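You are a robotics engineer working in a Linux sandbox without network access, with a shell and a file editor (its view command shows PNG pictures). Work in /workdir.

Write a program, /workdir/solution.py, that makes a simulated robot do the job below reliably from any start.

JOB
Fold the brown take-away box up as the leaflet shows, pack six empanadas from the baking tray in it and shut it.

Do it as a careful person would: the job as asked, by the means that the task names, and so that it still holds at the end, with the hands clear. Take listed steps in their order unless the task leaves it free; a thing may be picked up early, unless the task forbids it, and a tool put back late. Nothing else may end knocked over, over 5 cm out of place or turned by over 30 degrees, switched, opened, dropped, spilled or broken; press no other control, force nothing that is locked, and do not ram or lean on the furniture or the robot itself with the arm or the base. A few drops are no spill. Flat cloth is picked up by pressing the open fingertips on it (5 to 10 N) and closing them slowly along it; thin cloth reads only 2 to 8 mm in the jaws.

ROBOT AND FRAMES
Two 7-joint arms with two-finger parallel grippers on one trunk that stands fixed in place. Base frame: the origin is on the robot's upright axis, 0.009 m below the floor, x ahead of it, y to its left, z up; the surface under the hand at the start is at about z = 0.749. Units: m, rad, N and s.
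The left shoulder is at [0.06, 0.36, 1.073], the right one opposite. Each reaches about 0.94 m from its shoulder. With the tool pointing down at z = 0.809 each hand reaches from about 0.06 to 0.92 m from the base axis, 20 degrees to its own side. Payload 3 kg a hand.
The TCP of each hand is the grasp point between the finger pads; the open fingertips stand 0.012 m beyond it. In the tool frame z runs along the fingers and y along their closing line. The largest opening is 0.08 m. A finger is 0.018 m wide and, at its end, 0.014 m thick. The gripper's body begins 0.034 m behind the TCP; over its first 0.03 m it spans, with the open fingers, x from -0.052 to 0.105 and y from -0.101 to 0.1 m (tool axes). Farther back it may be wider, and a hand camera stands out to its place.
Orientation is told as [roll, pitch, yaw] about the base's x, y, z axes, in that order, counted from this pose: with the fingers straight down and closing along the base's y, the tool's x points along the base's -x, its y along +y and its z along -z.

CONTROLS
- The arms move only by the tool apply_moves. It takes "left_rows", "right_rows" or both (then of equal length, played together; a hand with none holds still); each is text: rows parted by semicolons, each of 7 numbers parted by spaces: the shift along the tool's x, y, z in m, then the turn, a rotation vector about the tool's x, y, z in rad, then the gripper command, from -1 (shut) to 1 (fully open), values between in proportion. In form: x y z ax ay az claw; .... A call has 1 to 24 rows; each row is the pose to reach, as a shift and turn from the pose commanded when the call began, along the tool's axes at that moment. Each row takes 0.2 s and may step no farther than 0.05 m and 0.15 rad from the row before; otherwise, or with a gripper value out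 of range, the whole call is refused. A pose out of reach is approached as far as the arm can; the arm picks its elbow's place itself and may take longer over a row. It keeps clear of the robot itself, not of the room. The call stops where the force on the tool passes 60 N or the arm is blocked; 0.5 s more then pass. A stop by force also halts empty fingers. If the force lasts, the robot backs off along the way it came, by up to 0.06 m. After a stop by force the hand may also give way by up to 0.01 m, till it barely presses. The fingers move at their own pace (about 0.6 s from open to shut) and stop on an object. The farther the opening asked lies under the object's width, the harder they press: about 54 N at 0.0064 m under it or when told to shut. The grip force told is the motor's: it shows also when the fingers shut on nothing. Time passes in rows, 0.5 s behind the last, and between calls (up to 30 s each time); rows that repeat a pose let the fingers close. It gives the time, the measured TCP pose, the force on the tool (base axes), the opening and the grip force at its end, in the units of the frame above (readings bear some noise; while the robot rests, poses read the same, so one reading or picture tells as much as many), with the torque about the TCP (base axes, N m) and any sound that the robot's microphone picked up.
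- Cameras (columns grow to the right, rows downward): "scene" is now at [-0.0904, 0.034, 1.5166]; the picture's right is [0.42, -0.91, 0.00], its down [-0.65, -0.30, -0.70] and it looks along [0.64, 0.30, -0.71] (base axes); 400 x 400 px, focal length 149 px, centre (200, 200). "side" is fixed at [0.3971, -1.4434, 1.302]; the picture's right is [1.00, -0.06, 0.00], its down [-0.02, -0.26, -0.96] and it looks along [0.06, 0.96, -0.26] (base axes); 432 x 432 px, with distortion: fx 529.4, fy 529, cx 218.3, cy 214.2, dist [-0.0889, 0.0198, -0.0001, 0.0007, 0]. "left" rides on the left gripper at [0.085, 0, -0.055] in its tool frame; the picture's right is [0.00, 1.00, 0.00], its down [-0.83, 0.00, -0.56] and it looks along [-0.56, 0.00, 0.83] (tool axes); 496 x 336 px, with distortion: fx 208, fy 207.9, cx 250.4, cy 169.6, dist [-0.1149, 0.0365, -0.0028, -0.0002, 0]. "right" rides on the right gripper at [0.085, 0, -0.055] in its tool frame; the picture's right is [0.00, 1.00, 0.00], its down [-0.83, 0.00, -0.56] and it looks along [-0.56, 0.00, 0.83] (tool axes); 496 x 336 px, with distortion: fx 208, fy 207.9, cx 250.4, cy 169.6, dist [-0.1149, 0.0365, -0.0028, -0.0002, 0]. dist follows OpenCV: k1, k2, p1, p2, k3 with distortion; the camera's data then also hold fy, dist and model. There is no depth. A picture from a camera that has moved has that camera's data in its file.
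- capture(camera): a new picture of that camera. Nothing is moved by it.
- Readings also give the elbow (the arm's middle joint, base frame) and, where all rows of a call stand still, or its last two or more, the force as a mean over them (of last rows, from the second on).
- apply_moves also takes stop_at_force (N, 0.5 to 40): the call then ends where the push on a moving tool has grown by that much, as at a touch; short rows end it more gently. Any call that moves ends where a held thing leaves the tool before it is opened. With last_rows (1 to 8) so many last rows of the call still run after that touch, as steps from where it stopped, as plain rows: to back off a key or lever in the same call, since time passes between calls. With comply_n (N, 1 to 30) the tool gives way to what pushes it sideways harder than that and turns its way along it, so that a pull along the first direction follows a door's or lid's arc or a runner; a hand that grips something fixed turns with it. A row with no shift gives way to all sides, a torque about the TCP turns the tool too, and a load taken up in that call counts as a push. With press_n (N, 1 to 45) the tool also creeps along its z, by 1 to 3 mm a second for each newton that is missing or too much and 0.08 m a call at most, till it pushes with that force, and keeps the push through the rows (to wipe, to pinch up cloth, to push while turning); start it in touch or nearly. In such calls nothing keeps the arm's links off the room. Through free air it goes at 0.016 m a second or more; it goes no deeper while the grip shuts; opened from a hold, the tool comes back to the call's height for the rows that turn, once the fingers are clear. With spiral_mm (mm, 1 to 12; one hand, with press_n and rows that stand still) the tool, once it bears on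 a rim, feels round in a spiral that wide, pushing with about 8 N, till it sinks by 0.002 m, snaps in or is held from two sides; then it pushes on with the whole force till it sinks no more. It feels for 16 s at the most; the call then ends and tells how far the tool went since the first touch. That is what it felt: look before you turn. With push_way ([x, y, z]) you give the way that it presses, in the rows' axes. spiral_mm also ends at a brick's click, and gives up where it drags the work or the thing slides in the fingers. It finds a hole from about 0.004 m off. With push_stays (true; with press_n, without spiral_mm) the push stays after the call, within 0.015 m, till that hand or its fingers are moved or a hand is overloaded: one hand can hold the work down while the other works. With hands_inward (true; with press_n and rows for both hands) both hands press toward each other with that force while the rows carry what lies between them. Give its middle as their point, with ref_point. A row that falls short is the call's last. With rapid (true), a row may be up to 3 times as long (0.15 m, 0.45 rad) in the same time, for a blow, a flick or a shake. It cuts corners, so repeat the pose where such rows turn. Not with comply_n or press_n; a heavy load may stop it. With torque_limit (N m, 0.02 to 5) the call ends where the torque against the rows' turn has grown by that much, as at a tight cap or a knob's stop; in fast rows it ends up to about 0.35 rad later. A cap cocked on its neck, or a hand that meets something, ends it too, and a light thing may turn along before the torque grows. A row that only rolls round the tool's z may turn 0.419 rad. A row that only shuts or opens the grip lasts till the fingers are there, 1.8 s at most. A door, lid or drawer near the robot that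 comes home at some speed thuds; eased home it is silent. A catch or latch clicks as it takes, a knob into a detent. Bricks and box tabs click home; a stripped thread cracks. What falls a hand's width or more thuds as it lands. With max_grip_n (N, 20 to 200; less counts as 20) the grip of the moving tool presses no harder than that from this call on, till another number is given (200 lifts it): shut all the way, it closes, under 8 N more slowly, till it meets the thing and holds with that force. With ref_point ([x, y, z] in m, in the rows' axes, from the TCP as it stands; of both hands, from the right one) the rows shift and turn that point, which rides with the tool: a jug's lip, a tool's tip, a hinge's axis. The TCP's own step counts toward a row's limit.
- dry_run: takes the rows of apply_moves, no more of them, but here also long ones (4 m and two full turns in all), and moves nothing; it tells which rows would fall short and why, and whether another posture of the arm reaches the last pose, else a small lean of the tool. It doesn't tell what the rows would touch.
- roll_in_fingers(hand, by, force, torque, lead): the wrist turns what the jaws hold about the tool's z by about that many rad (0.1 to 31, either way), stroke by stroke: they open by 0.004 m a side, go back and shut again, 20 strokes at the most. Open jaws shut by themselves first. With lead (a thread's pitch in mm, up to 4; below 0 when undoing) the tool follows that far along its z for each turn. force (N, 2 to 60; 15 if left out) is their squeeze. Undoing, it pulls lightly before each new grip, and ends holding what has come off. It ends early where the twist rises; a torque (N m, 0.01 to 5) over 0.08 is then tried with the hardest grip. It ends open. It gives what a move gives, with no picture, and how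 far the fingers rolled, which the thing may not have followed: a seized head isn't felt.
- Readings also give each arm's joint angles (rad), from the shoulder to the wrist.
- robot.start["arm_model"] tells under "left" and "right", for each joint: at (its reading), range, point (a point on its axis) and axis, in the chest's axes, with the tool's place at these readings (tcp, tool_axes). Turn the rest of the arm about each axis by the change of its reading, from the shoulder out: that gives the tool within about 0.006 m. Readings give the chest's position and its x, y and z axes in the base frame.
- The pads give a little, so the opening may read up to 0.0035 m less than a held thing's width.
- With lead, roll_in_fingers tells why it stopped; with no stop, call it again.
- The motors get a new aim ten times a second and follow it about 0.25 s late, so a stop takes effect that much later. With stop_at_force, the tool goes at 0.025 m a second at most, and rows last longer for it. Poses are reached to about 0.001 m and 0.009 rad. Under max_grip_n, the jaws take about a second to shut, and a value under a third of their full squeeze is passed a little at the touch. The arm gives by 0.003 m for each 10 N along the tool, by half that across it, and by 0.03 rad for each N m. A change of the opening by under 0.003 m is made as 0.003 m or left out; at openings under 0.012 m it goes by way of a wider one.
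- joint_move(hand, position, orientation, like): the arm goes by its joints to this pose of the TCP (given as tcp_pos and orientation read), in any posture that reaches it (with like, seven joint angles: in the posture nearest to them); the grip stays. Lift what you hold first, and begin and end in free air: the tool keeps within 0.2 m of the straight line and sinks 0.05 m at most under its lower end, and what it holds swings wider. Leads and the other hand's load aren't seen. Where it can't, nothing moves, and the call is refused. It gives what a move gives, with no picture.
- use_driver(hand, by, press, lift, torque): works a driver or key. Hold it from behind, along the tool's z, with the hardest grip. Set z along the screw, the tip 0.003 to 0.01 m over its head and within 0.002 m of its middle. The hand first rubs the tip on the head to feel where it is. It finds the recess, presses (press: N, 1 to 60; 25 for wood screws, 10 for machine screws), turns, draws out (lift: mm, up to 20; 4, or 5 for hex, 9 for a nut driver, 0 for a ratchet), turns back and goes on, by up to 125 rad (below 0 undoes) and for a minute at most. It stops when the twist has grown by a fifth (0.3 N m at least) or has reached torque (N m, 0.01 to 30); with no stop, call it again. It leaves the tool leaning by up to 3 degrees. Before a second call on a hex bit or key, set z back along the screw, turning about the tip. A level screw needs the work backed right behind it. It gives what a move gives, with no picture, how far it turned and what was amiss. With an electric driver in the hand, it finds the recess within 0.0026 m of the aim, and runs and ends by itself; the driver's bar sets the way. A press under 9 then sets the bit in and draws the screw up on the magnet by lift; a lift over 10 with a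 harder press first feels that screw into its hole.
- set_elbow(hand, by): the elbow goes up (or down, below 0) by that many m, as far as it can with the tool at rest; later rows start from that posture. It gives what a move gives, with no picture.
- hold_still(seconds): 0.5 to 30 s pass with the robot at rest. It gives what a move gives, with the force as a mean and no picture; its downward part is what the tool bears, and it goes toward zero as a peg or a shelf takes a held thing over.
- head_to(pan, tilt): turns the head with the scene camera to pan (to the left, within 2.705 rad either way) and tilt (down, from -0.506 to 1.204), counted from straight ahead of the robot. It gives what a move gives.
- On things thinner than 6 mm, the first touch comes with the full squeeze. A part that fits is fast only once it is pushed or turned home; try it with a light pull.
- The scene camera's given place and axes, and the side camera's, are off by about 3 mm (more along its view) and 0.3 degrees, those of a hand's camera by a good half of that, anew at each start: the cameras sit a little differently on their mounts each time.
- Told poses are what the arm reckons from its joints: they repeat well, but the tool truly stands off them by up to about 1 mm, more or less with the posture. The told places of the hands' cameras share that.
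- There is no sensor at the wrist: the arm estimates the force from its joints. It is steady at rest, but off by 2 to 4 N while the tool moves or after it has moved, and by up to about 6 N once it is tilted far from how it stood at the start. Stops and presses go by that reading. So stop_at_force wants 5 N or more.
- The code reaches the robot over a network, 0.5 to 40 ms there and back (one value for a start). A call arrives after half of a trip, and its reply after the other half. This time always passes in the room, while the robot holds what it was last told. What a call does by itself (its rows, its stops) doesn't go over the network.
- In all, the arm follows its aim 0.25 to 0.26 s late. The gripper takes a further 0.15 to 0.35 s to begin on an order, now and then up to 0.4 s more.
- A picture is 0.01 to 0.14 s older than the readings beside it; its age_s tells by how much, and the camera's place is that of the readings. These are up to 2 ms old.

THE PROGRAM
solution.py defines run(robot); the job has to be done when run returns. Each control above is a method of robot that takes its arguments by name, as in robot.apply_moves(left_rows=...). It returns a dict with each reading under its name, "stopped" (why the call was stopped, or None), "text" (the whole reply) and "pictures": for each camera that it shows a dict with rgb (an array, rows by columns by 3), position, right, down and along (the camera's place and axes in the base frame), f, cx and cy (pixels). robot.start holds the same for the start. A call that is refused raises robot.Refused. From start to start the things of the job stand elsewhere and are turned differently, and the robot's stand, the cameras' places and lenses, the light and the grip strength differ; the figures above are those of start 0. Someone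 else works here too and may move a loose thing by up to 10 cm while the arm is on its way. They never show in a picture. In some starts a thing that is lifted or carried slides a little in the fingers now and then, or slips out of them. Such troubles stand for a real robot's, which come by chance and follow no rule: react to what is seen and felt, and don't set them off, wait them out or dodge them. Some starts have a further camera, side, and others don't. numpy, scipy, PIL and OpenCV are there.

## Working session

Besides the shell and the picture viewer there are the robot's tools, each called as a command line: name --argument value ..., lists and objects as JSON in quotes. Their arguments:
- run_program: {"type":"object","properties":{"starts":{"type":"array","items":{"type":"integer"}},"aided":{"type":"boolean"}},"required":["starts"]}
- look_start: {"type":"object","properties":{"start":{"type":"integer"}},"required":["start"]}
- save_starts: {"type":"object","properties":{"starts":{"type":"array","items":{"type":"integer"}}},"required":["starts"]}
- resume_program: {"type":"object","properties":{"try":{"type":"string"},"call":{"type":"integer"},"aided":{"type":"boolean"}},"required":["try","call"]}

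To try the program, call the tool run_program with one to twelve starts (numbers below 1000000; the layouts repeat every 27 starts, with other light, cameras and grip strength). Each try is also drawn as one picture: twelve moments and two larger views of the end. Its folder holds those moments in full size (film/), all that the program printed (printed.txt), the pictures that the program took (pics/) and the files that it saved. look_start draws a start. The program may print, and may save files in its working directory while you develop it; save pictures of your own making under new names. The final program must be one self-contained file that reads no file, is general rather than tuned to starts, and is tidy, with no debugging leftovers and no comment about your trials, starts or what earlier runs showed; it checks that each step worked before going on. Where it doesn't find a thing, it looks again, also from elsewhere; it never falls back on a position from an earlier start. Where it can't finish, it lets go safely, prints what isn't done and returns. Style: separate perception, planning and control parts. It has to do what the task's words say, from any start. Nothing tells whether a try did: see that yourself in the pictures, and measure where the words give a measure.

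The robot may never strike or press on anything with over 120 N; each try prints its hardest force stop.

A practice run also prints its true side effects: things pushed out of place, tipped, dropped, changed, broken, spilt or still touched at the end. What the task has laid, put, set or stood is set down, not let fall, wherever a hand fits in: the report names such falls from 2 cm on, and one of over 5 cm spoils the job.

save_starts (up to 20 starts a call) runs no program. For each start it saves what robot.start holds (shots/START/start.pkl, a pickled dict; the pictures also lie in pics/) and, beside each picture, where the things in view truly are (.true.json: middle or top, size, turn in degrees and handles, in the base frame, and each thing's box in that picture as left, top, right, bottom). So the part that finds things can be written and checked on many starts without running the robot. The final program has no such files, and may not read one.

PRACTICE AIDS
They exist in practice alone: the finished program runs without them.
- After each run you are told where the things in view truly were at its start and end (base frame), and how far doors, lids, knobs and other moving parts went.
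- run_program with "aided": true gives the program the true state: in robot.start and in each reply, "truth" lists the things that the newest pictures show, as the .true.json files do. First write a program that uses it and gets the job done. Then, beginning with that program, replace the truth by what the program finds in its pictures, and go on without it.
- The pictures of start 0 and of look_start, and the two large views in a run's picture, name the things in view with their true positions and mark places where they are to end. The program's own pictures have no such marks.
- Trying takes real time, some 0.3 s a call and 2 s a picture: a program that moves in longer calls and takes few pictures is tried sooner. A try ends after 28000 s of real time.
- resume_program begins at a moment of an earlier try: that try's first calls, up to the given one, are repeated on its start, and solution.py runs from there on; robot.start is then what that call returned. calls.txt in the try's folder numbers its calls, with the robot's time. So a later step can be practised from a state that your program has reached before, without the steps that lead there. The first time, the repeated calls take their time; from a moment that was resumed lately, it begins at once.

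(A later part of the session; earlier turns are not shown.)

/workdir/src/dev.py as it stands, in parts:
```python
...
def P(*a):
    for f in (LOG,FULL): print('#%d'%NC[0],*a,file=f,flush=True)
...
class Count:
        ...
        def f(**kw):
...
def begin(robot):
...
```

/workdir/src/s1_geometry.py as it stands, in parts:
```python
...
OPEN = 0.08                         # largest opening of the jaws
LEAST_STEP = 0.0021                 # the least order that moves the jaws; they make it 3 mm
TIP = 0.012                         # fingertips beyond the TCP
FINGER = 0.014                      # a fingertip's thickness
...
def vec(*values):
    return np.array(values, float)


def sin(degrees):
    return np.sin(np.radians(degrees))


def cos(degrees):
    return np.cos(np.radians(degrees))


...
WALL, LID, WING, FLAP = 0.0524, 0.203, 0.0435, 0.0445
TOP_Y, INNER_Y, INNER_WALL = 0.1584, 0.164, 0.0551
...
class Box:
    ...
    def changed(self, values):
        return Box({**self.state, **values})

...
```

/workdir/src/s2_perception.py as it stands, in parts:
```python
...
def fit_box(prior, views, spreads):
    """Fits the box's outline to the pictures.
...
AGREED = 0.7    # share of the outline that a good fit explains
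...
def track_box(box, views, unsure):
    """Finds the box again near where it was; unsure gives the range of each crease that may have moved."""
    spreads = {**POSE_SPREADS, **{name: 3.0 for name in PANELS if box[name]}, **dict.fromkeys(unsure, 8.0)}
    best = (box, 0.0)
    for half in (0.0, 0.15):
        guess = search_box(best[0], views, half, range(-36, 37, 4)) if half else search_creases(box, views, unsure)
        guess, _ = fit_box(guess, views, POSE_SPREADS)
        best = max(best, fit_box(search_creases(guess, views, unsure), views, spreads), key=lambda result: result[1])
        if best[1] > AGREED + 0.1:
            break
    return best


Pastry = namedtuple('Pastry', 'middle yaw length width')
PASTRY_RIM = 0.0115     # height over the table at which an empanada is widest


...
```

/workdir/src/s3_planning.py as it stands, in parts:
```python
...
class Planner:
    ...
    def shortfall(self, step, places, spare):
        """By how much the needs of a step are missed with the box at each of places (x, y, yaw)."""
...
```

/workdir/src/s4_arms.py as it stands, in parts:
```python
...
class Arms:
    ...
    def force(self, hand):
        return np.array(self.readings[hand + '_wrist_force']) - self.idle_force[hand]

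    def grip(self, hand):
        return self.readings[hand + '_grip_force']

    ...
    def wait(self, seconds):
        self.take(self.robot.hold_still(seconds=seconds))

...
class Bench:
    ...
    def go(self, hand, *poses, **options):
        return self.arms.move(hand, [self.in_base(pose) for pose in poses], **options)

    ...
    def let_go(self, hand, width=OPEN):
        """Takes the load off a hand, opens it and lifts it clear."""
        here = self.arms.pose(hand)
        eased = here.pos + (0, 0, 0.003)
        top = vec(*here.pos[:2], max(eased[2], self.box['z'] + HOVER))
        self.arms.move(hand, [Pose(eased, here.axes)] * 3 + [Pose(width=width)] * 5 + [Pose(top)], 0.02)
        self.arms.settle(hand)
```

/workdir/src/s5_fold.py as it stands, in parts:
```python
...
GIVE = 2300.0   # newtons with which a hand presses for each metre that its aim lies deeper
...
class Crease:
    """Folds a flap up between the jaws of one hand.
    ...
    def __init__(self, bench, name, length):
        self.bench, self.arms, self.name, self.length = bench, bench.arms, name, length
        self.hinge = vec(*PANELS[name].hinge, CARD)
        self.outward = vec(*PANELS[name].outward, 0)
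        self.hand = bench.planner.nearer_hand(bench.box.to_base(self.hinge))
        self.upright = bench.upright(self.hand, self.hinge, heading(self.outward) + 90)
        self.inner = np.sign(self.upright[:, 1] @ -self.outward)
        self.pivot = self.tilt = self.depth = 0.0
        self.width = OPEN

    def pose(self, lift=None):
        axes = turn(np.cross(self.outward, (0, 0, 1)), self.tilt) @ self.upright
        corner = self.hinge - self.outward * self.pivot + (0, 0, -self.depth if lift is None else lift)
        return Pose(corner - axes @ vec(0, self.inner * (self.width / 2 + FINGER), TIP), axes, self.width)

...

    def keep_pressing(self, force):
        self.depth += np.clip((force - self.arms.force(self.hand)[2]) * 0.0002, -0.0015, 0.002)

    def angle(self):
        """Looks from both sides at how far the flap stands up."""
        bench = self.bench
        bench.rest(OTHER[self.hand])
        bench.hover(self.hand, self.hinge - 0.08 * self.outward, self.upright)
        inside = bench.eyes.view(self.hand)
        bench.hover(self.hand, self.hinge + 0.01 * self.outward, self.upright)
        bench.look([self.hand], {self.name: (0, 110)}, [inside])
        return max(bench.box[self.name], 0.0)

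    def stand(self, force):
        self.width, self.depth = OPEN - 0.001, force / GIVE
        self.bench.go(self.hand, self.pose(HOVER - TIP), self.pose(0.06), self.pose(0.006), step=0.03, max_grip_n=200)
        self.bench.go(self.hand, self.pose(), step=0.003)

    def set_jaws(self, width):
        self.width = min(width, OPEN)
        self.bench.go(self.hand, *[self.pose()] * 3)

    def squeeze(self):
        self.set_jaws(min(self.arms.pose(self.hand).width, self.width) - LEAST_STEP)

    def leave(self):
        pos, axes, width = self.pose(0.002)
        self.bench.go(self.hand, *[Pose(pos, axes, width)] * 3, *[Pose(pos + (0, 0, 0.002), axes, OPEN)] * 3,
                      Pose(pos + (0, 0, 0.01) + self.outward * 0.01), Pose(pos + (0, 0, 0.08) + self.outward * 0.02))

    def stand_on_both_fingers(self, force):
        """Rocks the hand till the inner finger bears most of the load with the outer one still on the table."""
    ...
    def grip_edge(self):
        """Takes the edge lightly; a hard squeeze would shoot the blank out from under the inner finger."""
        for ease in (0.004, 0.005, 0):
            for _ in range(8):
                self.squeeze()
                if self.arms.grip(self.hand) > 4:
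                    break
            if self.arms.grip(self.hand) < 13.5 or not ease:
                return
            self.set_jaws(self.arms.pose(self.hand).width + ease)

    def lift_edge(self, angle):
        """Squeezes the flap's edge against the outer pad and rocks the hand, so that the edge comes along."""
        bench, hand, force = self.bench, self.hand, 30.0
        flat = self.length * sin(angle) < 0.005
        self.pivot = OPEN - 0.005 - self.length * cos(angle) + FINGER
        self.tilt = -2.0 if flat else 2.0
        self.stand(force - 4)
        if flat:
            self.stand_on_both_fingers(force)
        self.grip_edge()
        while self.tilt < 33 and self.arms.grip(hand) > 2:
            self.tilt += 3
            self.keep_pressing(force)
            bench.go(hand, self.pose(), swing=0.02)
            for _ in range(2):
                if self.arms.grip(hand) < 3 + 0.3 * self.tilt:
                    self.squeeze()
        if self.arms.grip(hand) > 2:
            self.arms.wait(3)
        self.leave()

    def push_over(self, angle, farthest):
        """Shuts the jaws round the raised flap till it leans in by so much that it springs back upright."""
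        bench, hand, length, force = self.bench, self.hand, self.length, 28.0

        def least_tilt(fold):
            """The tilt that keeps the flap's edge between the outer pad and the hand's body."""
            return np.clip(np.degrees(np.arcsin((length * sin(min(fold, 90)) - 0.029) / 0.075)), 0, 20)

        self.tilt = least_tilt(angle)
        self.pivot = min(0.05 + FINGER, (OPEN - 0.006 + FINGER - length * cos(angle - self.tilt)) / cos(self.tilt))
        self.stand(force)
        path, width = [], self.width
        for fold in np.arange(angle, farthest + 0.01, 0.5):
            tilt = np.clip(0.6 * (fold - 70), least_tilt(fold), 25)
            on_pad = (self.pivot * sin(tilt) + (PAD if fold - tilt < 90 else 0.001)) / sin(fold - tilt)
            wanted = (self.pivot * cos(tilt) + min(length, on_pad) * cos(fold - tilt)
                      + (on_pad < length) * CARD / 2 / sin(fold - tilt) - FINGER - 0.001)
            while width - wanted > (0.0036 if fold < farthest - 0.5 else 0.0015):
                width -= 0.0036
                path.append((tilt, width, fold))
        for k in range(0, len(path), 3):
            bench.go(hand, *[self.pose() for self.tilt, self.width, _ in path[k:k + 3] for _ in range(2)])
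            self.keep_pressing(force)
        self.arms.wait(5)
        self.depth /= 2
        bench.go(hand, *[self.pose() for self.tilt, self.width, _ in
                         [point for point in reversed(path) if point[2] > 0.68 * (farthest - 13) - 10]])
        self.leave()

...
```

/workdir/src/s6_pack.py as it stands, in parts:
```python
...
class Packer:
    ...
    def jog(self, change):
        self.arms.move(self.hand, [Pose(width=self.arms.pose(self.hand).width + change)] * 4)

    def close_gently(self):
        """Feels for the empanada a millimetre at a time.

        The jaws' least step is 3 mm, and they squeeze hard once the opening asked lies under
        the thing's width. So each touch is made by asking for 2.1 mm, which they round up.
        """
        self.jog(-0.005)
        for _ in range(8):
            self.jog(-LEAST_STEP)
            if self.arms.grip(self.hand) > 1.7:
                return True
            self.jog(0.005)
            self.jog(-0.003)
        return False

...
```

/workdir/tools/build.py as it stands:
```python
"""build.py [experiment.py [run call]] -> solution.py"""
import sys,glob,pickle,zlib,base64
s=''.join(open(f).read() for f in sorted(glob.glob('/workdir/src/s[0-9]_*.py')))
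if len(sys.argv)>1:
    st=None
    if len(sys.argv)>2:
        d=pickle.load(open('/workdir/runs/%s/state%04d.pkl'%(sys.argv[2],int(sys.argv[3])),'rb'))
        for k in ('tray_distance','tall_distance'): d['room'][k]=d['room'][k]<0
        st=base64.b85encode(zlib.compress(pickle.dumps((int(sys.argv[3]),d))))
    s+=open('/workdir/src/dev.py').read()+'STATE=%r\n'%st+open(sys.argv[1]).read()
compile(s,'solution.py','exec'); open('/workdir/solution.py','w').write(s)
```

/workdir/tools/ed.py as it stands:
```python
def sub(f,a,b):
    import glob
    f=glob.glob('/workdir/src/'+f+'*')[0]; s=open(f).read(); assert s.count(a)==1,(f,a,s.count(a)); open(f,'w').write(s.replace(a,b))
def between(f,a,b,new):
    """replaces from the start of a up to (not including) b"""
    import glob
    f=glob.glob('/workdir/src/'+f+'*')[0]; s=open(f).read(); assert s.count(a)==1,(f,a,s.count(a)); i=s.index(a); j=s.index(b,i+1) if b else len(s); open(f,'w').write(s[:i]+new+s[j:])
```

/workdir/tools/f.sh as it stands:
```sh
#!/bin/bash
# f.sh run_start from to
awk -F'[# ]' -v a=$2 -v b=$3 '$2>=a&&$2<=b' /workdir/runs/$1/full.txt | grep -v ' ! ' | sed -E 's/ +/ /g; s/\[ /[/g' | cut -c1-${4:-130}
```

```bash
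cd /workdir && cat > /tmp/e.py <<'E'
exec(open('/workdir/tools/ed.py').read())
sub('s2','''        if best[1] > AGREED + 0.1:
            break
    return best
''','''        if best[1] > AGREED + 0.1:
            break
    box, agreement = best
    if unsure:      # a camera that is a little off must not pass for a raised flap
        levelled, _ = fit_box(box, views, {**spreads, 'z': 0.004})
        box = box.changed({name: levelled[name] for name in unsure})
    return box, agreement
''')
sub('s5','bench, hand, force = self.bench, self.hand, 30.0','bench, hand, force = self.bench, self.hand, 45.0')
sub('s5','self.stand(force - 4)','self.stand(force - 12)')
E
python /tmp/e.py; cat > src/x2.py <<'E'
def run(robot):
    b=begin(robot)
    for name,L in ((('side',-1),WALL),(('side',1),WALL),('top',INNER_WALL),(('wing',-1),WING),(('wing',1),WING),('flap',FLAP)):
        if b.planner.shortfall(name,vec(b.box['x'],b.box['y'],b.box['yaw'])[None],0.002)[0]>0: P('skip',name); continue
        c=Crease(b,name,L)
        for k in range(4):
            a=c.angle()
            if L*sin(a)>0.023 or k==3: break
            try: c.lift_edge(a)
            except Trouble: b.let_go(c.hand)
    P('== end t%.0f real%.0f'%(b.arms.readings['time'],time.time()-G['T0']))
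E
python tools/build.py src/x2.py
```

```text
(no output)
```

run_program --starts '[13,10,33]' --aided true

```text
start 13: the program ran to its end; ended at 299 s after 268 calls; force stops 0; side effects: none; picture: runs/069_start13/film.png
truly, at the start (base frame, m): brown take-away box middle [0.554, -0.045, 0.75], turned -169.0 degrees; empanada middle [0.682, 0.27, 0.764], turned 123.0 degrees; brown take-away box inside top [0.554, -0.047, 0.751], turned -169.0 degrees; empanada middle [0.628, 0.495, 0.764], turned 129.0 degrees; empanada middle [0.558, 0.446, 0.764], turned 122.0 degrees; empanada middle [0.752, 0.319, 0.764], turned 128.0 degrees; empanada middle [0.62, 0.358, 0.764], turned 127.0 degrees; empanada middle [0.69, 0.407, 0.764], turned 120.0 degrees; brown take-away box front wall middle [0.529, 0.084, 0.75], turned to -0.0 degrees (shut 90.0, open 0.0); brown take-away box right side middle [0.424, -0.07, 0.75], turned to 0.0 degrees (shut 90.0, open 0.0); brown take-away box right front ear middle [0.399, 0.06, 0.75], turned to -0.0 degrees (shut 90.0, open 0.0); brown take-away box wall top middle [0.524, 0.113, 0.75], turned to -0.0 degrees (shut 90.0, open 0.0); brown take-away box inner wall middle [0.518, 0.141, 0.75], turned to -0.0 degrees (shut 90.0, open 0.0); brown take-away box left side middle [0.684, -0.021, 0.75], turned to 0.0 degrees (shut 90.0, open 0.0); brown take-away box back wall middle [0.578, -0.175, 0.75], turned to -0.0 degrees (shut 90.0, open 0.0); brown take-away box left front ear middle [0.659, 0.109, 0.75], turned to -0.0 degrees (shut 90.0, open 0.0)
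truly, at the end (base frame, m): brown take-away box middle [0.552, -0.058, 0.75], turned -172.0 degrees; empanada middle [0.682, 0.27, 0.764], turned 123.0 degrees; brown take-away box inside top [0.552, -0.059, 0.751], turned -172.0 degrees; empanada middle [0.628, 0.495, 0.764], turned 129.0 degrees; empanada middle [0.558, 0.446, 0.764], turned 122.0 degrees; empanada middle [0.752, 0.319, 0.764], turned 128.0 degrees; empanada middle [0.62, 0.358, 0.764], turned 127.0 degrees; empanada middle [0.69, 0.407, 0.764], turned 120.0 degrees; brown take-away box lid flap middle [0.607, -0.432, 0.763], turned to 35.8 degrees (shut 90.0, open 0.0); brown take-away box lid middle [0.589, -0.315, 0.75], turned to 0.0 degrees (shut 90.0, open 0.0); brown take-away box right lid wing middle [0.47, -0.336, 0.759], turned to 27.3 degrees (shut 90.0, open 0.0); brown take-away box left lid wing middle [0.712, -0.3, 0.75], turned to 1.2 degrees (shut 90.0, open 0.0); brown take-away box back wall middle [0.571, -0.189, 0.75], turned to 0.1 degrees (shut 90.0, open 0.0); baking tray middle [0.654, 0.382, 0.753], turned -145.0 degrees; brown take-away box right back ear middle [0.443, -0.207, 0.762], turned to -0.6 degrees (shut 90.0, open 0.0); brown take-away box left back ear middle [0.702, -0.169, 0.75], turned to 0.1 degrees (shut 90.0, open 0.0)
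truly, parts that move: brown take-away box front wall turns from 90 (shut) to 0 (open) degrees: -0 at the start, -0.1 to -0 on the way, -0 at the end; brown take-away box right side turns from 90 (shut) to 0 (open) degrees: 0 at the start, 0 to 55.5 on the way, 27.6 at the end; brown take-away box right front ear turns from 90 (shut) to 0 (open) degrees: -0 at the start, -0 to -0 on the way, 0 at the end; brown take-away box wall top turns from 90 (shut) to 0 (open) degrees: -0 at the start, -0 to 14.2 on the way, 0.6 at the end; brown take-away box inner wall turns from 90 (shut) to 0 (open) degrees: -0 at the start, -0.3 to 56.5 on the way, 29.3 at the end; brown take-away box left side turns from 90 (shut) to 0 (open) degrees: 0 at the start, 0 to 0 on the way, 0 at the end; brown take-away box back wall turns from 90 (shut) to 0 (open) degrees: -0 at the start, -0.1 to 0.1 on the way, 0.1 at the end; brown take-away box left front ear turns from 90 (shut) to 0 (open) degrees: -0 at the start, -0 to -0 on the way, 0 at the end

start 10: the program ran to its end; ended at 470 s after 432 calls; force stops 2, the hardest at 66 N; side effects: none; picture: runs/069_start10/film.png
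truly, at the start (base frame, m): brown take-away box middle [0.511, 0.181, 0.734], turned 175.0 degrees; empanada middle [0.326, 0.559, 0.749], turned -168.0 degrees; brown take-away box inside top [0.511, 0.18, 0.736], turned 175.0 degrees; empanada middle [0.338, 0.48, 0.749], turned -175.0 degrees; empanada middle [0.551, 0.592, 0.749], turned -169.0 degrees; empanada middle [0.563, 0.513, 0.749], turned -174.0 degrees; empanada middle [0.45, 0.496, 0.749], turned -170.0 degrees; empanada middle [0.439, 0.575, 0.749], turned -177.0 degrees; brown take-away box back wall middle [0.499, 0.05, 0.734], turned to -0.0 degrees (shut 90.0, open 0.0); brown take-away box lid middle [0.487, -0.077, 0.734], turned to 0.0 degrees (shut 90.0, open 0.0); brown take-away box right back ear middle [0.367, 0.062, 0.734], turned to 0.0 degrees (shut 90.0, open 0.0); baking tray middle [0.445, 0.535, 0.738], turned -82.0 degrees; brown take-away box left back ear middle [0.63, 0.038, 0.734], turned to 0.0 degrees (shut 90.0, open 0.0); brown take-away box right lid wing middle [0.364, -0.07, 0.734], turned to 0.0 degrees (shut 90.0, open 0.0); brown take-away box left lid wing middle [0.609, -0.092, 0.734], turned to 0.0 degrees (shut 90.0, open 0.0); brown take-away box right side middle [0.379, 0.193, 0.734], turned to 0.0 degrees (shut 90.0, open 0.0)
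truly, at the end (base frame, m): brown take-away box middle [0.53, 0.176, 0.734], turned 177.0 degrees; empanada middle [0.326, 0.559, 0.749], turned -168.0 degrees; brown take-away box inside top [0.53, 0.174, 0.736], turned 177.0 degrees; empanada middle [0.338, 0.48, 0.749], turned -175.0 degrees; empanada middle [0.551, 0.592, 0.749], turned -169.0 degrees; empanada middle [0.563, 0.513, 0.749], turned -174.0 degrees; empanada middle [0.45, 0.496, 0.749], turned -170.0 degrees; empanada middle [0.439, 0.575, 0.749], turned -177.0 degrees; brown take-away box lid flap middle [0.508, -0.202, 0.748], turned to 36.5 degrees (shut 90.0, open 0.0); brown take-away box lid middle [0.515, -0.083, 0.734], turned to 0.0 degrees (shut 90.0, open 0.0); brown take-away box right lid wing middle [0.394, -0.08, 0.744], turned to 28.1 degrees (shut 90.0, open 0.0); brown take-away box left lid wing middle [0.638, -0.095, 0.735], turned to 1.1 degrees (shut 90.0, open 0.0); baking tray middle [0.445, 0.535, 0.738], turned -82.0 degrees; brown take-away box back wall middle [0.523, 0.044, 0.734], turned to -0.0 degrees (shut 90.0, open 0.0); brown take-away box right back ear middle [0.392, 0.052, 0.743], turned to -0.0 degrees (shut 90.0, open 0.0); brown take-away box left back ear middle [0.655, 0.036, 0.735], turned to 0.1 degrees (shut 90.0, open 0.0)
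truly, parts that move: brown take-away box back wall turns from 90 (shut) to 0 (open) degrees: -0 at the start, -0.1 to -0 on the way, -0 at the end; brown take-away box lid turns from 90 (shut) to 0 (open) degrees: 0 at the start, 0 to 0.1 on the way, 0 at the end; brown take-away box right back ear turns from 90 (shut) to 0 (open) degrees: 0 at the start, 0 to 0.1 on the way, -0 at the end; brown take-away box left back ear turns from 90 (shut) to 0 (open) degrees: 0 at the start, 0 to 0.1 on the way, 0.1 at the end; brown take-away box right lid wing turns from 90 (shut) to 0 (open) degrees: 0 at the start, 0 to 58.7 on the way, 28.1 at the end; brown take-away box left lid wing turns from 90 (shut) to 0 (open) degrees: 0 at the start, 0 to 1.1 on the way, 1.1 at the end; brown take-away box right side turns from 90 (shut) to 0 (open) degrees: 0 at the start, 0 to 44.4 on the way, 18.8 at the end; brown take-away box inner wall turns from 90 (shut) to 0 (open) degrees: -0 at the start, -0.3 to 62.2 on the way, 33.1 at the end

start 33: the program ran to its end; ended at 353 s after 306 calls; force stops 0; side effects: none; picture: runs/069_start33/film.png
truly, at the start (base frame, m): brown take-away box middle [0.631, -0.024, 0.733], turned -178.0 degrees; empanada middle [0.632, 0.305, 0.747], turned 165.0 degrees; brown take-away box inside top [0.631, -0.025, 0.734], turned -178.0 degrees; empanada middle [0.649, 0.382, 0.747], turned 172.0 degrees; empanada middle [0.866, 0.336, 0.747], turned 171.0 degrees; empanada middle [0.757, 0.359, 0.747], turned 163.0 degrees; empanada middle [0.741, 0.281, 0.747], turned 170.0 degrees; empanada middle [0.85, 0.258, 0.747], turned 166.0 degrees; brown take-away box right side middle [0.498, -0.03, 0.733],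 turned to 0.0 degrees (shut 90.0, open 0.0); brown take-away box right back ear middle [0.504, -0.161, 0.733], turned to 0.0 degrees (shut 90.0, open 0.0); brown take-away box right front ear middle [0.493, 0.102, 0.733], turned to -0.0 degrees (shut 90.0, open 0.0); brown take-away box back wall middle [0.636, -0.156, 0.733], turned to -0.0 degrees (shut 90.0, open 0.0); brown take-away box front wall middle [0.625, 0.108, 0.733], turned to -0.0 degrees (shut 90.0, open 0.0); brown take-away box right lid wing middle [0.519, -0.292, 0.733], turned to 0.0 degrees (shut 90.0, open 0.0); brown take-away box wall top middle [0.624, 0.137, 0.733], turned to -0.0 degrees (shut 90.0, open 0.0); brown take-away box inner wall middle [0.623, 0.166, 0.733], turned to -0.0 degrees (shut 90.0, open 0.0)
truly, at the end (base frame, m): brown take-away box middle [0.669, -0.022, 0.733], turned 179.0 degrees; empanada middle [0.632, 0.305, 0.747], turned 165.0 degrees; brown take-away box inside top [0.669, -0.024, 0.734], turned 179.0 degrees; empanada middle [0.649, 0.382, 0.747], turned 172.0 degrees; empanada middle [0.866, 0.336, 0.747], turned 171.0 degrees; empanada middle [0.757, 0.359, 0.747], turned 163.0 degrees; empanada middle [0.741, 0.281, 0.747], turned 170.0 degrees; empanada middle [0.85, 0.258, 0.747], turned 166.0 degrees; brown take-away box lid flap middle [0.666, -0.401, 0.746], turned to 35.8 degrees (shut 90.0, open 0.0); brown take-away box lid middle [0.667, -0.282, 0.733], turned to 0.0 degrees (shut 90.0, open 0.0); brown take-away box left lid wing middle [0.784, -0.287, 0.747], turned to 44.1 degrees (shut 90.0, open 0.0); brown take-away box right lid wing middle [0.548, -0.285, 0.745], turned to 37.1 degrees (shut 90.0, open 0.0); brown take-away box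 back wall middle [0.668, -0.154, 0.733], turned to -0.0 degrees (shut 90.0, open 0.0); brown take-away box right back ear middle [0.543, -0.153, 0.75], turned to 0.0 degrees (shut 90.0, open 0.0); brown take-away box left back ear middle [0.801, -0.155, 0.733], turned to 0.1 degrees (shut 90.0, open 0.0); baking tray middle [0.749, 0.32, 0.736], turned -102.0 degrees
truly, parts that move: brown take-away box right side turns from 90 (shut) to 0 (open) degrees: 0 at the start, 0 to 76.8 on the way, 42.5 at the end; brown take-away box right back ear turns from 90 (shut) to 0 (open) degrees: 0 at the start, 0 to 0.1 on the way, 0 at the end; brown take-away box right front ear turns from 90 (shut) to 0 (open) degrees: -0 at the start, -0 to -0 on the way, 0 at the end; brown take-away box back wall turns from 90 (shut) to 0 (open) degrees: -0 at the start, -0.1 to -0 on the way, -0 at the end; brown take-away box front wall turns from 90 (shut) to 0 (open) degrees: -0 at the start, -0.1 to -0 on the way, -0 at the end; brown take-away box right lid wing turns from 90 (shut) to 0 (open) degrees: 0 at the start, 0 to 67.7 on the way, 37.1 at the end; brown take-away box wall top turns from 90 (shut) to 0 (open) degrees: -0 at the start, -0 to 12.8 on the way, 0.6 at the end; brown take-away box inner wall turns from 90 (shut) to 0 (open) degrees: -0 at the start, -0.1 to 57.1 on the way, 29.5 at the end
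```

```bash
cd /workdir && tools/l.sh 3
```

```text
--- 069_start10
#8 survey [0.5108 0.1824 0.7328] yaw-5 scale 1.0000 d[ 0 -1 0] y0  S- -2(0); !#27:set_jaws:64N S- -1(0); !#42:set_jaws:66N S- 0(0); S- 19(19); S+ -1(0); S+ -2(0); S+ -2(0); S+ -1(0); top 1(0); top 0(0); top 30(1) inn 0(33); W- 0(0); W- 26(28);
#294 look 0.73 d[0 0 0] y-0 W- 27(28)
#315 look 0.75 d[0 0 0] y0 W- 28(28) W+ 3(1); W+ 4(1); W+ 2(1); W+ 2(1); fla -2(0); fla 36(36); |#432 end t470 real355
--- 069_start13
#9 survey [ 0.5548 -0.045 0.7491] yaw11 scale 1.0000 d[-1 0 0] y0  S- -1(0); S- 28(29);
#53 skip ('side', 1) top 0(0); top 27(1) inn 0(29); W- -0(0); W- 25(27); W- 24(27); W- 24(27);
#172 skip ('wing', 1) fla -1(0); fla -1(0); fla -2(0); fla 35(36); |#268 end t299 real219
--- 069_start33
#8 survey [ 0.6319 -0.0231 0.7313] yaw2 scale 1.0000 d[-1 -1 1] y-0  S- -0(0); S- 18(19); S- 43(43);
#79 skip ('side', 1) top 0(0); top 26(1) inn 0(30); W- 0(0); W- 37(37); W+ 1(0); W+ -0(0); W+ 3(4);~ W+ 43(44); fla -2(0); fla 35(36); |#306 end t353 real285
```

```bash
cd /workdir && cat > tools/g.sh <<'E'
#!/bin/bash
# g.sh run from to : very compact lines
tools/f.sh $1 $2 $3 200 | sed -E 's/^#([0-9]+) ([a-z_]{3})[a-z_]*:[0-9]+ [lr]\[/\1\2[/; s/ y-?[0-9]+//; s/ +$//' | grep -v 'ang\[\|let\[\|lea\[' 
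E
chmod +x tools/g.sh; tools/g.sh 069_start10 15 28; grep -n "look" runs/069_start10/log.txt | cut -d: -f2 | awk '{printf "%s:%s ",$1,$(NF-1)}'; echo; a=$(grep -m1 'S+ ' runs/069_start10/log.txt | tr -d '#' | cut -d' ' -f1); tools/g.sh 069_start10 $a $((a+20)); tools/g.sh 069_start10 294 311
```

```text
#16 look 0.98 d[2 -1 0] S- -2(0)
17sta[-123 1 19] t1.8 F[-4 -2 0] w80.0/79.0 g0
18sta[-123 0 13] t1.2 F[-11 3 45] w80.0/79.0 g0
19sta[-123 0 13] t1.2 F[-12 4 38] w80.0/79.0 g0
20sta[-123 0 13] t1.1 F[-14 3 42] w80.0/79.0 g0
21sta[-122 0 13] t1.1 F[-14 4 41] w79.2/79.0 g0
22sta[-122 0 13] t1.1 F[-14 4 40] w79.2/79.0 g0
23sta[-122 0 13] t1.1 F[-17 5 43] w79.0/79.0 g0
24sta[-122 0 13] t0.9 F[-17 3 40] w79.0/79.0 g0
25sta[-122 0 13] t1.1 F[-14 5 44] w79.0/79.0 g0
26set[-122 0 13] t1.1 F[-18 6 45] w79.0/76.9 g0
27set[-119 1 13] t1.3 F[-5 0 12] w75.1/74.8 g0 d[3 -1 0]
#16:S- #32:S- #50:S- #89:S- #97:S+ #123:S+ #142:S+ #163:S+ #167:top #183:top #226:inn #234:W- #273:W- #294:W- #315:W- #323:W+ #341:W+ #362:W+ #384:W+ #388:fla #432:fla 
#97 look 0.96 d[1 0 0] S+ -1(0)
98sta[124 1 19] t-1.8 F[1 1 2] w80.0/79.0 g0
99sta[124 2 13] t-1.5 F[-14 5 37] w79.6/79.0 g0
100sta[125 2 13] t-1.4 F[-8 5 35] w80.0/79.0 g0
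101sta[125 1 13] t-1.4 F[-9 5 37] w80.0/79.0 g0
102sta[125 1 13] t-1.3 F[-9 5 40] w80.0/79.0 g1
103sta[125 1 13] t-1.3 F[-7 6 39] w80.0/79.0 g0
104sta[125 1 13] t-0.8 F[-7 7 42] w80.0/79.0 g1
105sta[125 1 13] t-1.3 F[-9 7 45] w80.0/79.0 g0
106set[125 1 13] t-1.3 F[-7 6 44] w78.3/76.9 g8 d[2 1 0]
107lif[124 1 14] t1.1 F[-5 4 41] w77.5/76.9 g4
108set[122 1 14] t0.8 F[-5 5 41] w75.0/74.8 g4
109set[121 1 14] t0.9 F[-5 5 41] w72.5/72.7 g4
110lif[120 1 16] t4.0 F[-4 4 42] w72.3/72.7 g2
111set[119 1 16] t4.0 F[-5 6 42] w69.7/70.2 g2
112set[118 1 16] t3.7 F[-5 7 43] w67.0/67.6 g2
113lif[117 1 18] t7.0 F[-4 6 41] w66.7/67.6 g1
114set[116 1 18] t7.2 F[-5 6 43] w64.0/64.6 g1
115set[114 1 18] t7.0 F[-5 8 43] w61.0/61.9 g1
#294 look 0.73 d[0 0 0] W- 27(28)
295sta[-105 -275 22] t2.0 F[-1 1 3] w79.8/79.0 g0
296sta[-105 -275 15] t-0.4 F[-12 -8 36] w79.0/79.0 g0
297set[-105 -275 14] t-0.5 F[-13 -8 37] w79.0/76.9 g0
298set[-103 -274 14] t-0.6 F[-13 -8 36] w74.1/74.8 g0 d[-1 0 0]
299set[-102 -274 15] t-0.7 F[-14 -8 35] w70.5/72.0 g0 W-=29
300set[-99 -274 15] t-0.3 F[-13 -6 35] w66.6/68.4 g0 W-=33
301set[-98 -274 15] t-0.3 F[-14 -6 35] w63.1/64.5 g0 W-=36
302set[-96 -274 15] t-0.2 F[-14 -5 34] w59.3/61.0 g0 W-=40
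303set[-95 -274 15] t-0.1 F[-16 -5 35] w55.8/57.2 g0 W-=45
304set[-93 -274 15] t-0.4 F[-15 -6 35] w52.5/53.7 g0 W-=50
```

```bash
cd /workdir && cat > /tmp/e.py <<'E'
exec(open('/workdir/tools/ed.py').read())
sub('s5','''        self.pivot = self.tilt = self.depth = 0.0
        self.width = OPEN
''','''        self.pivot = self.tilt = 0.0
        self.width = OPEN
        self.sink = np.zeros(3)     # how far the aim lies beyond the card
''')
sub('s5','(0, 0, -self.depth if lift is None else lift)','(self.sink if lift is None else (0, 0, lift))')
between('s5','    def keep_pressing(','    def angle(','''    def keep_pressing(self, force):
        """Corrects the aim so that the hand presses straight down with this force."""
        excess = self.arms.force(self.hand) @ self.bench.box.axes - (0, 0, force)
        excess[:2] -= np.clip(excess[:2], -3, 3)
        self.sink += np.clip(0.0002 * excess, -0.002, 0.0015)

''')
sub('s5','self.width, self.depth = OPEN - 0.001, force / GIVE','self.width, self.sink = OPEN - 0.001, vec(0, 0, -force / GIVE)')
sub('s5','self.depth /= 2','self.sink /= 2')
sub('s5','self.width) - LEAST_STEP)','self.width) - 0.0028)')
sub('s1',"LEAST_STEP = 0.0021                 # the least order that moves the jaws; they make it 3 mm\n","")
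sub('s6','self.jog(-LEAST_STEP)','self.jog(-0.0021)')
sub('s5','self.arms.grip(self.hand) > 4:','self.arms.grip(self.hand) > 10:')
sub('s5','< 13.5 or not ease','< 22 or not ease')
sub('s5','"""Takes the edge lightly; a hard squeeze','"""Takes hold of the edge; too hard a squeeze')
sub('s5','self.hand, 45.0','self.hand, 42.0')
sub('s5','''        flat = self.length * sin(angle) < 0.005
''','''        height = self.length * sin(angle)
        flat = height < 0.005
''')
sub('s5','''self.tilt = -2.0 if flat else 2.0
        self.stand(force - 12)
''','''self.tilt = -2.0 if flat else np.interp(height, (0.012, 0.023), (3.0, 10.0))
        self.stand(force / 2)
        for _ in range(4):
            self.keep_pressing(force)
            bench.go(hand, self.pose())
''')
sub('s5','< 3 + 0.3 * self.tilt:','< 9:')
E
python /tmp/e.py; python tools/build.py src/x2.py
```

```text
(no output)
```

run_program --starts '[13,10]' --aided true

```text
start 13: the program ran to its end; ended at 423 s after 382 calls; force stops 4, the hardest at 84 N; side effects: none; picture: runs/070_start13/film.png
truly, at the start (base frame, m): brown take-away box middle [0.554, -0.045, 0.75], turned -169.0 degrees; empanada middle [0.682, 0.27, 0.764], turned 123.0 degrees; brown take-away box inside top [0.554, -0.047, 0.751], turned -169.0 degrees; empanada middle [0.628, 0.495, 0.764], turned 129.0 degrees; empanada middle [0.558, 0.446, 0.764], turned 122.0 degrees; empanada middle [0.752, 0.319, 0.764], turned 128.0 degrees; empanada middle [0.62, 0.358, 0.764], turned 127.0 degrees; empanada middle [0.69, 0.407, 0.764], turned 120.0 degrees; brown take-away box front wall middle [0.529, 0.084, 0.75], turned to -0.0 degrees (shut 90.0, open 0.0); brown take-away box right side middle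 [0.424, -0.07, 0.75], turned to 0.0 degrees (shut 90.0, open 0.0); brown take-away box right front ear middle [0.399, 0.06, 0.75], turned to -0.0 degrees (shut 90.0, open 0.0); brown take-away box wall top middle [0.524, 0.113, 0.75], turned to -0.0 degrees (shut 90.0, open 0.0); brown take-away box inner wall middle [0.518, 0.141, 0.75], turned to -0.0 degrees (shut 90.0, open 0.0); brown take-away box left side middle [0.684, -0.021, 0.75], turned to 0.0 degrees (shut 90.0, open 0.0); brown take-away box back wall middle [0.578, -0.175, 0.75], turned to -0.0 degrees (shut 90.0, open 0.0); brown take-away box left front ear middle [0.659, 0.109, 0.75], turned to -0.0 degrees (shut 90.0, open 0.0)
truly, at the end (base frame, m): brown take-away box middle [0.584, -0.03, 0.75], turned -168.0 degrees; empanada middle [0.682, 0.27, 0.764], turned 123.0 degrees; brown take-away box inside top [0.585, -0.031, 0.751], turned -168.0 degrees; empanada middle [0.628, 0.495, 0.764], turned 129.0 degrees; empanada middle [0.558, 0.446, 0.764], turned 122.0 degrees; empanada middle [0.752, 0.319, 0.764], turned 128.0 degrees; empanada middle [0.62, 0.358, 0.764], turned 127.0 degrees; empanada middle [0.69, 0.407, 0.764], turned 120.0 degrees; brown take-away box lid flap middle [0.661, -0.401, 0.763], turned to 36.2 degrees (shut 90.0, open 0.0); brown take-away box lid middle [0.637, -0.284, 0.75], turned to 0.0 degrees (shut 90.0, open 0.0); brown take-away box right lid wing middle [0.526, -0.311, 0.767], turned to 55.0 degrees (shut 90.0, open 0.0); brown take-away box left lid wing middle [0.759, -0.263, 0.75], turned to 0.5 degrees (shut 90.0, open 0.0); brown take-away box back wall middle [0.611, -0.159, 0.75], turned to -0.0 degrees (shut 90.0, open 0.0); baking tray middle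 [0.654, 0.382, 0.753], turned -145.0 degrees; brown take-away box right back ear middle [0.484, -0.185, 0.761], turned to -0.0 degrees (shut 90.0, open 0.0); brown take-away box left back ear middle [0.741, -0.132, 0.75], turned to 0.2 degrees (shut 90.0, open 0.0)
truly, parts that move: brown take-away box front wall turns from 90 (shut) to 0 (open) degrees: -0 at the start, -0.1 to -0 on the way, -0 at the end; brown take-away box right side turns from 90 (shut) to 0 (open) degrees: 0 at the start, 0 to 52.5 on the way, 26.6 at the end; brown take-away box right front ear turns from 90 (shut) to 0 (open) degrees: -0 at the start, -0 to -0 on the way, 0 at the end; brown take-away box wall top turns from 90 (shut) to 0 (open) degrees: -0 at the start, -0 to 14 on the way, 0.3 at the end; brown take-away box inner wall turns from 90 (shut) to 0 (open) degrees: -0 at the start, -0.1 to 64.4 on the way, 34.2 at the end; brown take-away box left side turns from 90 (shut) to 0 (open) degrees: 0 at the start, 0 to 0 on the way, 0 at the end; brown take-away box back wall turns from 90 (shut) to 0 (open) degrees: -0 at the start, -0.1 to -0 on the way, -0 at the end; brown take-away box left front ear turns from 90 (shut) to 0 (open) degrees: -0 at the start, -0 to -0 on the way, 0 at the end

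start 10: the program ran to its end; ended at 427 s after 395 calls; force stops 5, the hardest at 91 N; side effects: none; picture: runs/070_start10/film.png
truly, at the start (base frame, m): brown take-away box middle [0.511, 0.181, 0.734], turned 175.0 degrees; empanada middle [0.326, 0.559, 0.749], turned -168.0 degrees; brown take-away box inside top [0.511, 0.18, 0.736], turned 175.0 degrees; empanada middle [0.338, 0.48, 0.749], turned -175.0 degrees; empanada middle [0.551, 0.592, 0.749], turned -169.0 degrees; empanada middle [0.563, 0.513, 0.749], turned -174.0 degrees; empanada middle [0.45, 0.496, 0.749], turned -170.0 degrees; empanada middle [0.439, 0.575, 0.749], turned -177.0 degrees; brown take-away box back wall middle [0.499, 0.05, 0.734], turned to -0.0 degrees (shut 90.0, open 0.0); brown take-away box lid middle [0.487, -0.077, 0.734], turned to 0.0 degrees (shut 90.0, open 0.0); brown take-away box right back ear middle [0.367, 0.062, 0.734], turned to 0.0 degrees (shut 90.0, open 0.0); baking tray middle [0.445, 0.535, 0.738], turned -82.0 degrees; brown take-away box left back ear middle [0.63, 0.038, 0.734], turned to 0.0 degrees (shut 90.0, open 0.0); brown take-away box right lid wing middle [0.364, -0.07, 0.734], turned to 0.0 degrees (shut 90.0, open 0.0); brown take-away box left lid wing middle [0.609, -0.092, 0.734], turned to 0.0 degrees (shut 90.0, open 0.0); brown take-away box right side middle [0.379, 0.193, 0.734], turned to 0.0 degrees (shut 90.0, open 0.0)
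truly, at the end (base frame, m): brown take-away box middle [0.499, 0.206, 0.734], turned 171.0 degrees; empanada middle [0.326, 0.559, 0.749], turned -168.0 degrees; brown take-away box inside top [0.499, 0.205, 0.736], turned 171.0 degrees; empanada middle [0.338, 0.48, 0.749], turned -175.0 degrees; empanada middle [0.551, 0.592, 0.749], turned -169.0 degrees; empanada middle [0.563, 0.513, 0.749], turned -174.0 degrees; empanada middle [0.45, 0.496, 0.749], turned -170.0 degrees; empanada middle [0.439, 0.575, 0.749], turned -177.0 degrees; brown take-away box lid flap middle [0.439, -0.163, 0.752], turned to 52.1 degrees (shut 90.0, open 0.0); brown take-away box lid middle [0.457, -0.05, 0.734], turned to 0.0 degrees (shut 90.0, open 0.0); brown take-away box left lid wing middle [0.572, -0.072, 0.75], turned to 47.1 degrees (shut 90.0, open 0.0); brown take-away box right lid wing middle [0.335, -0.034, 0.735], turned to 0.5 degrees (shut 90.0, open 0.0); baking tray middle [0.445, 0.535, 0.738], turned -82.0 degrees; brown take-away box back wall middle [0.478, 0.076, 0.734], turned to -0.0 degrees (shut 90.0, open 0.0); brown take-away box inner wall middle [0.529, 0.39, 0.747], turned to 27.6 degrees (shut 90.0, open 0.0); brown take-away box left back ear middle [0.605, 0.056, 0.748], turned to 0.0 degrees (shut 90.0, open 0.0)
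truly, parts that move: brown take-away box back wall turns from 90 (shut) to 0 (open) degrees: -0 at the start, -0.1 to -0 on the way, -0 at the end; brown take-away box lid turns from 90 (shut) to 0 (open) degrees: 0 at the start, 0 to 0.1 on the way, 0 at the end; brown take-away box right back ear turns from 90 (shut) to 0 (open) degrees: 0 at the start, 0 to 0 on the way, 0 at the end; brown take-away box left back ear turns from 90 (shut) to 0 (open) degrees: 0 at the start, 0 to 0.1 on the way, 0 at the end; brown take-away box right lid wing turns from 90 (shut) to 0 (open) degrees: 0 at the start, 0 to 0.5 on the way, 0.5 at the end; brown take-away box left lid wing turns from 90 (shut) to 0 (open) degrees: 0 at the start, 0 to 92.2 on the way, 47.1 at the end; brown take-away box right side turns from 90 (shut) to 0 (open) degrees: 0 at the start, 0 to 0.3 on the way, 0.3 at the end; brown take-away box inner wall turns from 90 (shut) to 0 (open) degrees: -0 at the start, -0.1 to 54.7 on the way, 27.6 at the end
```

```bash
cd /workdir && tools/l.sh 2
```

```text
--- 070_start10
#8 survey [0.511 0.1825 0.7327] yaw-5 scale 1.0000 d[ 0 -2 0] y0  S- -2(0); !#25:set_jaws:61N S- -0(0); !#46:set_jaws:60N S- -1(0); !#66:set_jaws:60N S- 0(0); S+ -0(0); S+ 30(30); top 0(0); top 25(1) inn 0(28);
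#166 skip ('wing', -1) W+ 1(0); W+ 20(20); W+ 21(21); W+ 47(47); fla -1(0); !#304:lift_edge:91N fla 10(12); !#331:lift_edge:89N fla 15(17);
#391 around  0.65 0.95 d[ 0 -2  0] y0 fla 51(52); |#395 end t427 real343
--- 070_start13
#9 survey [ 0.5547 -0.0451 0.7491] yaw11 scale 1.0000 d[-1 0 0] y0  S- -0(0); S- 25(26); S- 25(27); !#87:set_jaws:81N S- 26(27);
#92 skip ('side', 1) top 1(0); !#112:set_jaws:60N top 1(0); top 5(0); top 31(1) inn 0(34); W- 0(0); !#228:lift_edge:84N W- 19(20); W- 55(55);
#267 skip ('wing', 1) fla -0(0); fla 21(22); fla 26(26); !#373:lift_edge:76N fla 36(36); |#382 end t423 real348
```

```bash
cd /workdir && tools/g.sh 070_start10 18 25; tools/g.sh 070_start10 299 304;  tools/g.sh 070_start10 329 331; echo; tools/g.sh 070_start13 57 70; tools/g.sh 070_start13 85 87; tools/g.sh 070_start13 110 112; tools/g.sh 070_start13 224 228
```

```text
18lif[-123 0 13] t1.3 F[-4 2 40] w80.0/79.0 g0
19lif[-123 0 13] t1.3 F[-4 3 40] w80.0/79.0 g0
20lif[-123 0 13] t1.3 F[-4 3 40] w80.0/79.0 g0
21sta[-123 0 13] t1.2 F[-5 3 37] w80.0/79.0 g0
22sta[-123 0 13] t1.2 F[-5 6 39] w80.0/79.0 g0
23sta[-122 0 13] t1.1 F[-5 4 38] w79.6/79.0 g0
24sta[-122 0 13] t1.2 F[-4 3 42] w79.6/79.0 g0
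25set[-122 0 14] t1.4 F[-1 -1 3] w76.6/76.2 g0 d[1 -1 0]
299lif[0 -366 19] t-6.3 F[-4 -6 40] w74.2/73.1 g7 fla=13
300set[0 -366 19] t-6.6 F[-5 -11 43] w73.8/70.3 g26 fla=14
301lif[0 -365 22] t-9.7 F[-1 -6 43] w73.5/70.3 g23 fla=19
302lif[0 -363 24] t-12.5 F[0 -4 40] w72.7/70.3 g19 fla=25
303lif[0 -362 25] t-15.1 F[0 -5 44] w71.8/70.3 g13 fla=30
304lif[1 -361 30] t-17.1 F[-1 3 6] w74.0/70.3 g1 d[-1 0 0] fla=12
329lif[1 -363 23] t-12.3 F[0 -4 42] w70.5/67.6 g19 fla=34
330lif[1 -361 25] t-14.9 F[0 -3 41] w69.3/67.6 g12 fla=39
331lif[2 -361 30] t-16.6 F[-1 2 7] w78.0/67.6 g0 d[-1 2 0] fla=17

57lif[-114 1 20] t7.8 F[-6 -2 22] w78.9/79.0 g0
58lif[-114 1 19] t7.5 F[-8 -4 27] w78.7/79.0 g0
59lif[-114 1 19] t7.1 F[-7 -5 32] w78.7/79.0 g0
60set[-113 1 19] t7.5 F[-9 -5 34] w77.8/75.9 g11
61lif[-112 1 21] t10.1 F[-6 -6 33] w77.0/75.9 g7 S-=31
62set[-112 1 21] t10.3 F[-9 -6 36] w76.6/73.1 g22
63lif[-110 1 23] t12.9 F[-8 -3 36] w75.5/73.1 g16 d[2 0 0] S-=36
64lif[-109 1 25] t15.5 F[-5 -3 36] w74.4/73.1 g10 S-=41
65lif[-107 1 27] t18.5 F[-5 -2 35] w71.2/73.1 g0 d[1 0 0] S-=27
66set[-105 1 26] t18.4 F[-7 -3 41] w66.9/68.4 g0 d[0 0 0]
67set[-103 1 25] t18.6 F[-6 -3 40] w62.2/64.1 g0
85lif[-105 1 27] t18.3 F[-6 -1 36] w72.6/70.6 g11 S-=48
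86lif[-104 1 29] t20.9 F[-5 -2 39] w71.0/70.6 g2 S-=52
87set[-103 2 30] t20.6 F[-3 1 3] w67.8/67.8 g0 S-=27
110set[1 178 13] t-1.4 F[-6 11 42] w74.9/73.4 g8
111set[1 178 13] t-1.4 F[-7 14 43] w74.9/70.6 g23 d[0 2 0]
112set[1 178 13] t-1.5 F[-1 -1 1] w78.7/78.9 g0 d[-1 -1 0]
224lif[-103 -275 25] t15.7 F[-4 1 39] w73.0/70.6 g12 W-=31
225lif[-101 -275 27] t18.6 F[-3 0 43] w71.7/70.6 g5 W-=37
226set[-100 -275 28] t19.1 F[-5 0 46] w71.0/67.8 g20 W-=38
227lif[-98 -275 29] t22.0 F[-1 1 42] w69.6/67.8 g10 W-=44
228lif[-96 -276 34] t24.1 F[1 0 6] w77.9/67.8 g0 d[2 0 0] W-=20
```

```bash
cd /workdir && cat > /tmp/e.py <<'E'
exec(open('/workdir/tools/ed.py').read())
between('s5','    def set_jaws(','    def leave(','''    def jog(self, change):
        self.width = min(self.arms.pose(self.hand).width + change, OPEN)
        self.bench.go(self.hand, *[self.pose()] * 3)

    def load(self, force):
        for _ in range(6):
            self.keep_pressing(force)
            self.bench.go(self.hand, self.pose())
            if abs(self.arms.force(self.hand)[2] - force) < 4:
                break

''')
between('s5','    def grip_edge(','    def push_over(','''    def meet_edge(self):
        """Shuts the jaws on the edge; too hard a squeeze would shoot the blank out from under the inner finger."""
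        for ease in (0.004, 0.005, 0):
            for _ in range(8):
                self.jog(-0.003)
                if self.arms.grip(self.hand) > 3:
                    break
            if self.arms.grip(self.hand) < 24 or not ease:
                return
            self.jog(ease)

    def lift_edge(self, angle):
        """Squeezes the flap's edge against the outer pad and rocks the hand, so that the edge comes along."""
        bench, hand, light, firm = self.bench, self.hand, 28.0, 40.0
        height = self.length * sin(angle)
        flat = height < 0.005
        self.pivot = OPEN - 0.005 - self.length * cos(angle) + FINGER
        self.tilt = -2.0 if flat else np.interp(height, (0.012, 0.023), (3.0, 10.0))
        self.stand(0.8 * light)
        self.load(light)
        if flat:
            self.stand_on_both_fingers(light)
        self.meet_edge()
        self.load(firm)
        while self.tilt < 33 and self.arms.grip(hand) > 2:
            for change in (-0.003, -0.004):
                if 2 < self.arms.grip(hand) < 10.5:
                    self.jog(change)
            self.tilt += 3 if self.tilt < 9 else 1.5
            self.keep_pressing(firm)
            bench.go(hand, self.pose())
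        if self.arms.grip(hand) > 2:
            self.arms.wait(3)
        self.leave()

''')
E
python /tmp/e.py; python tools/build.py src/x2.py
```

```text
(no output)
```

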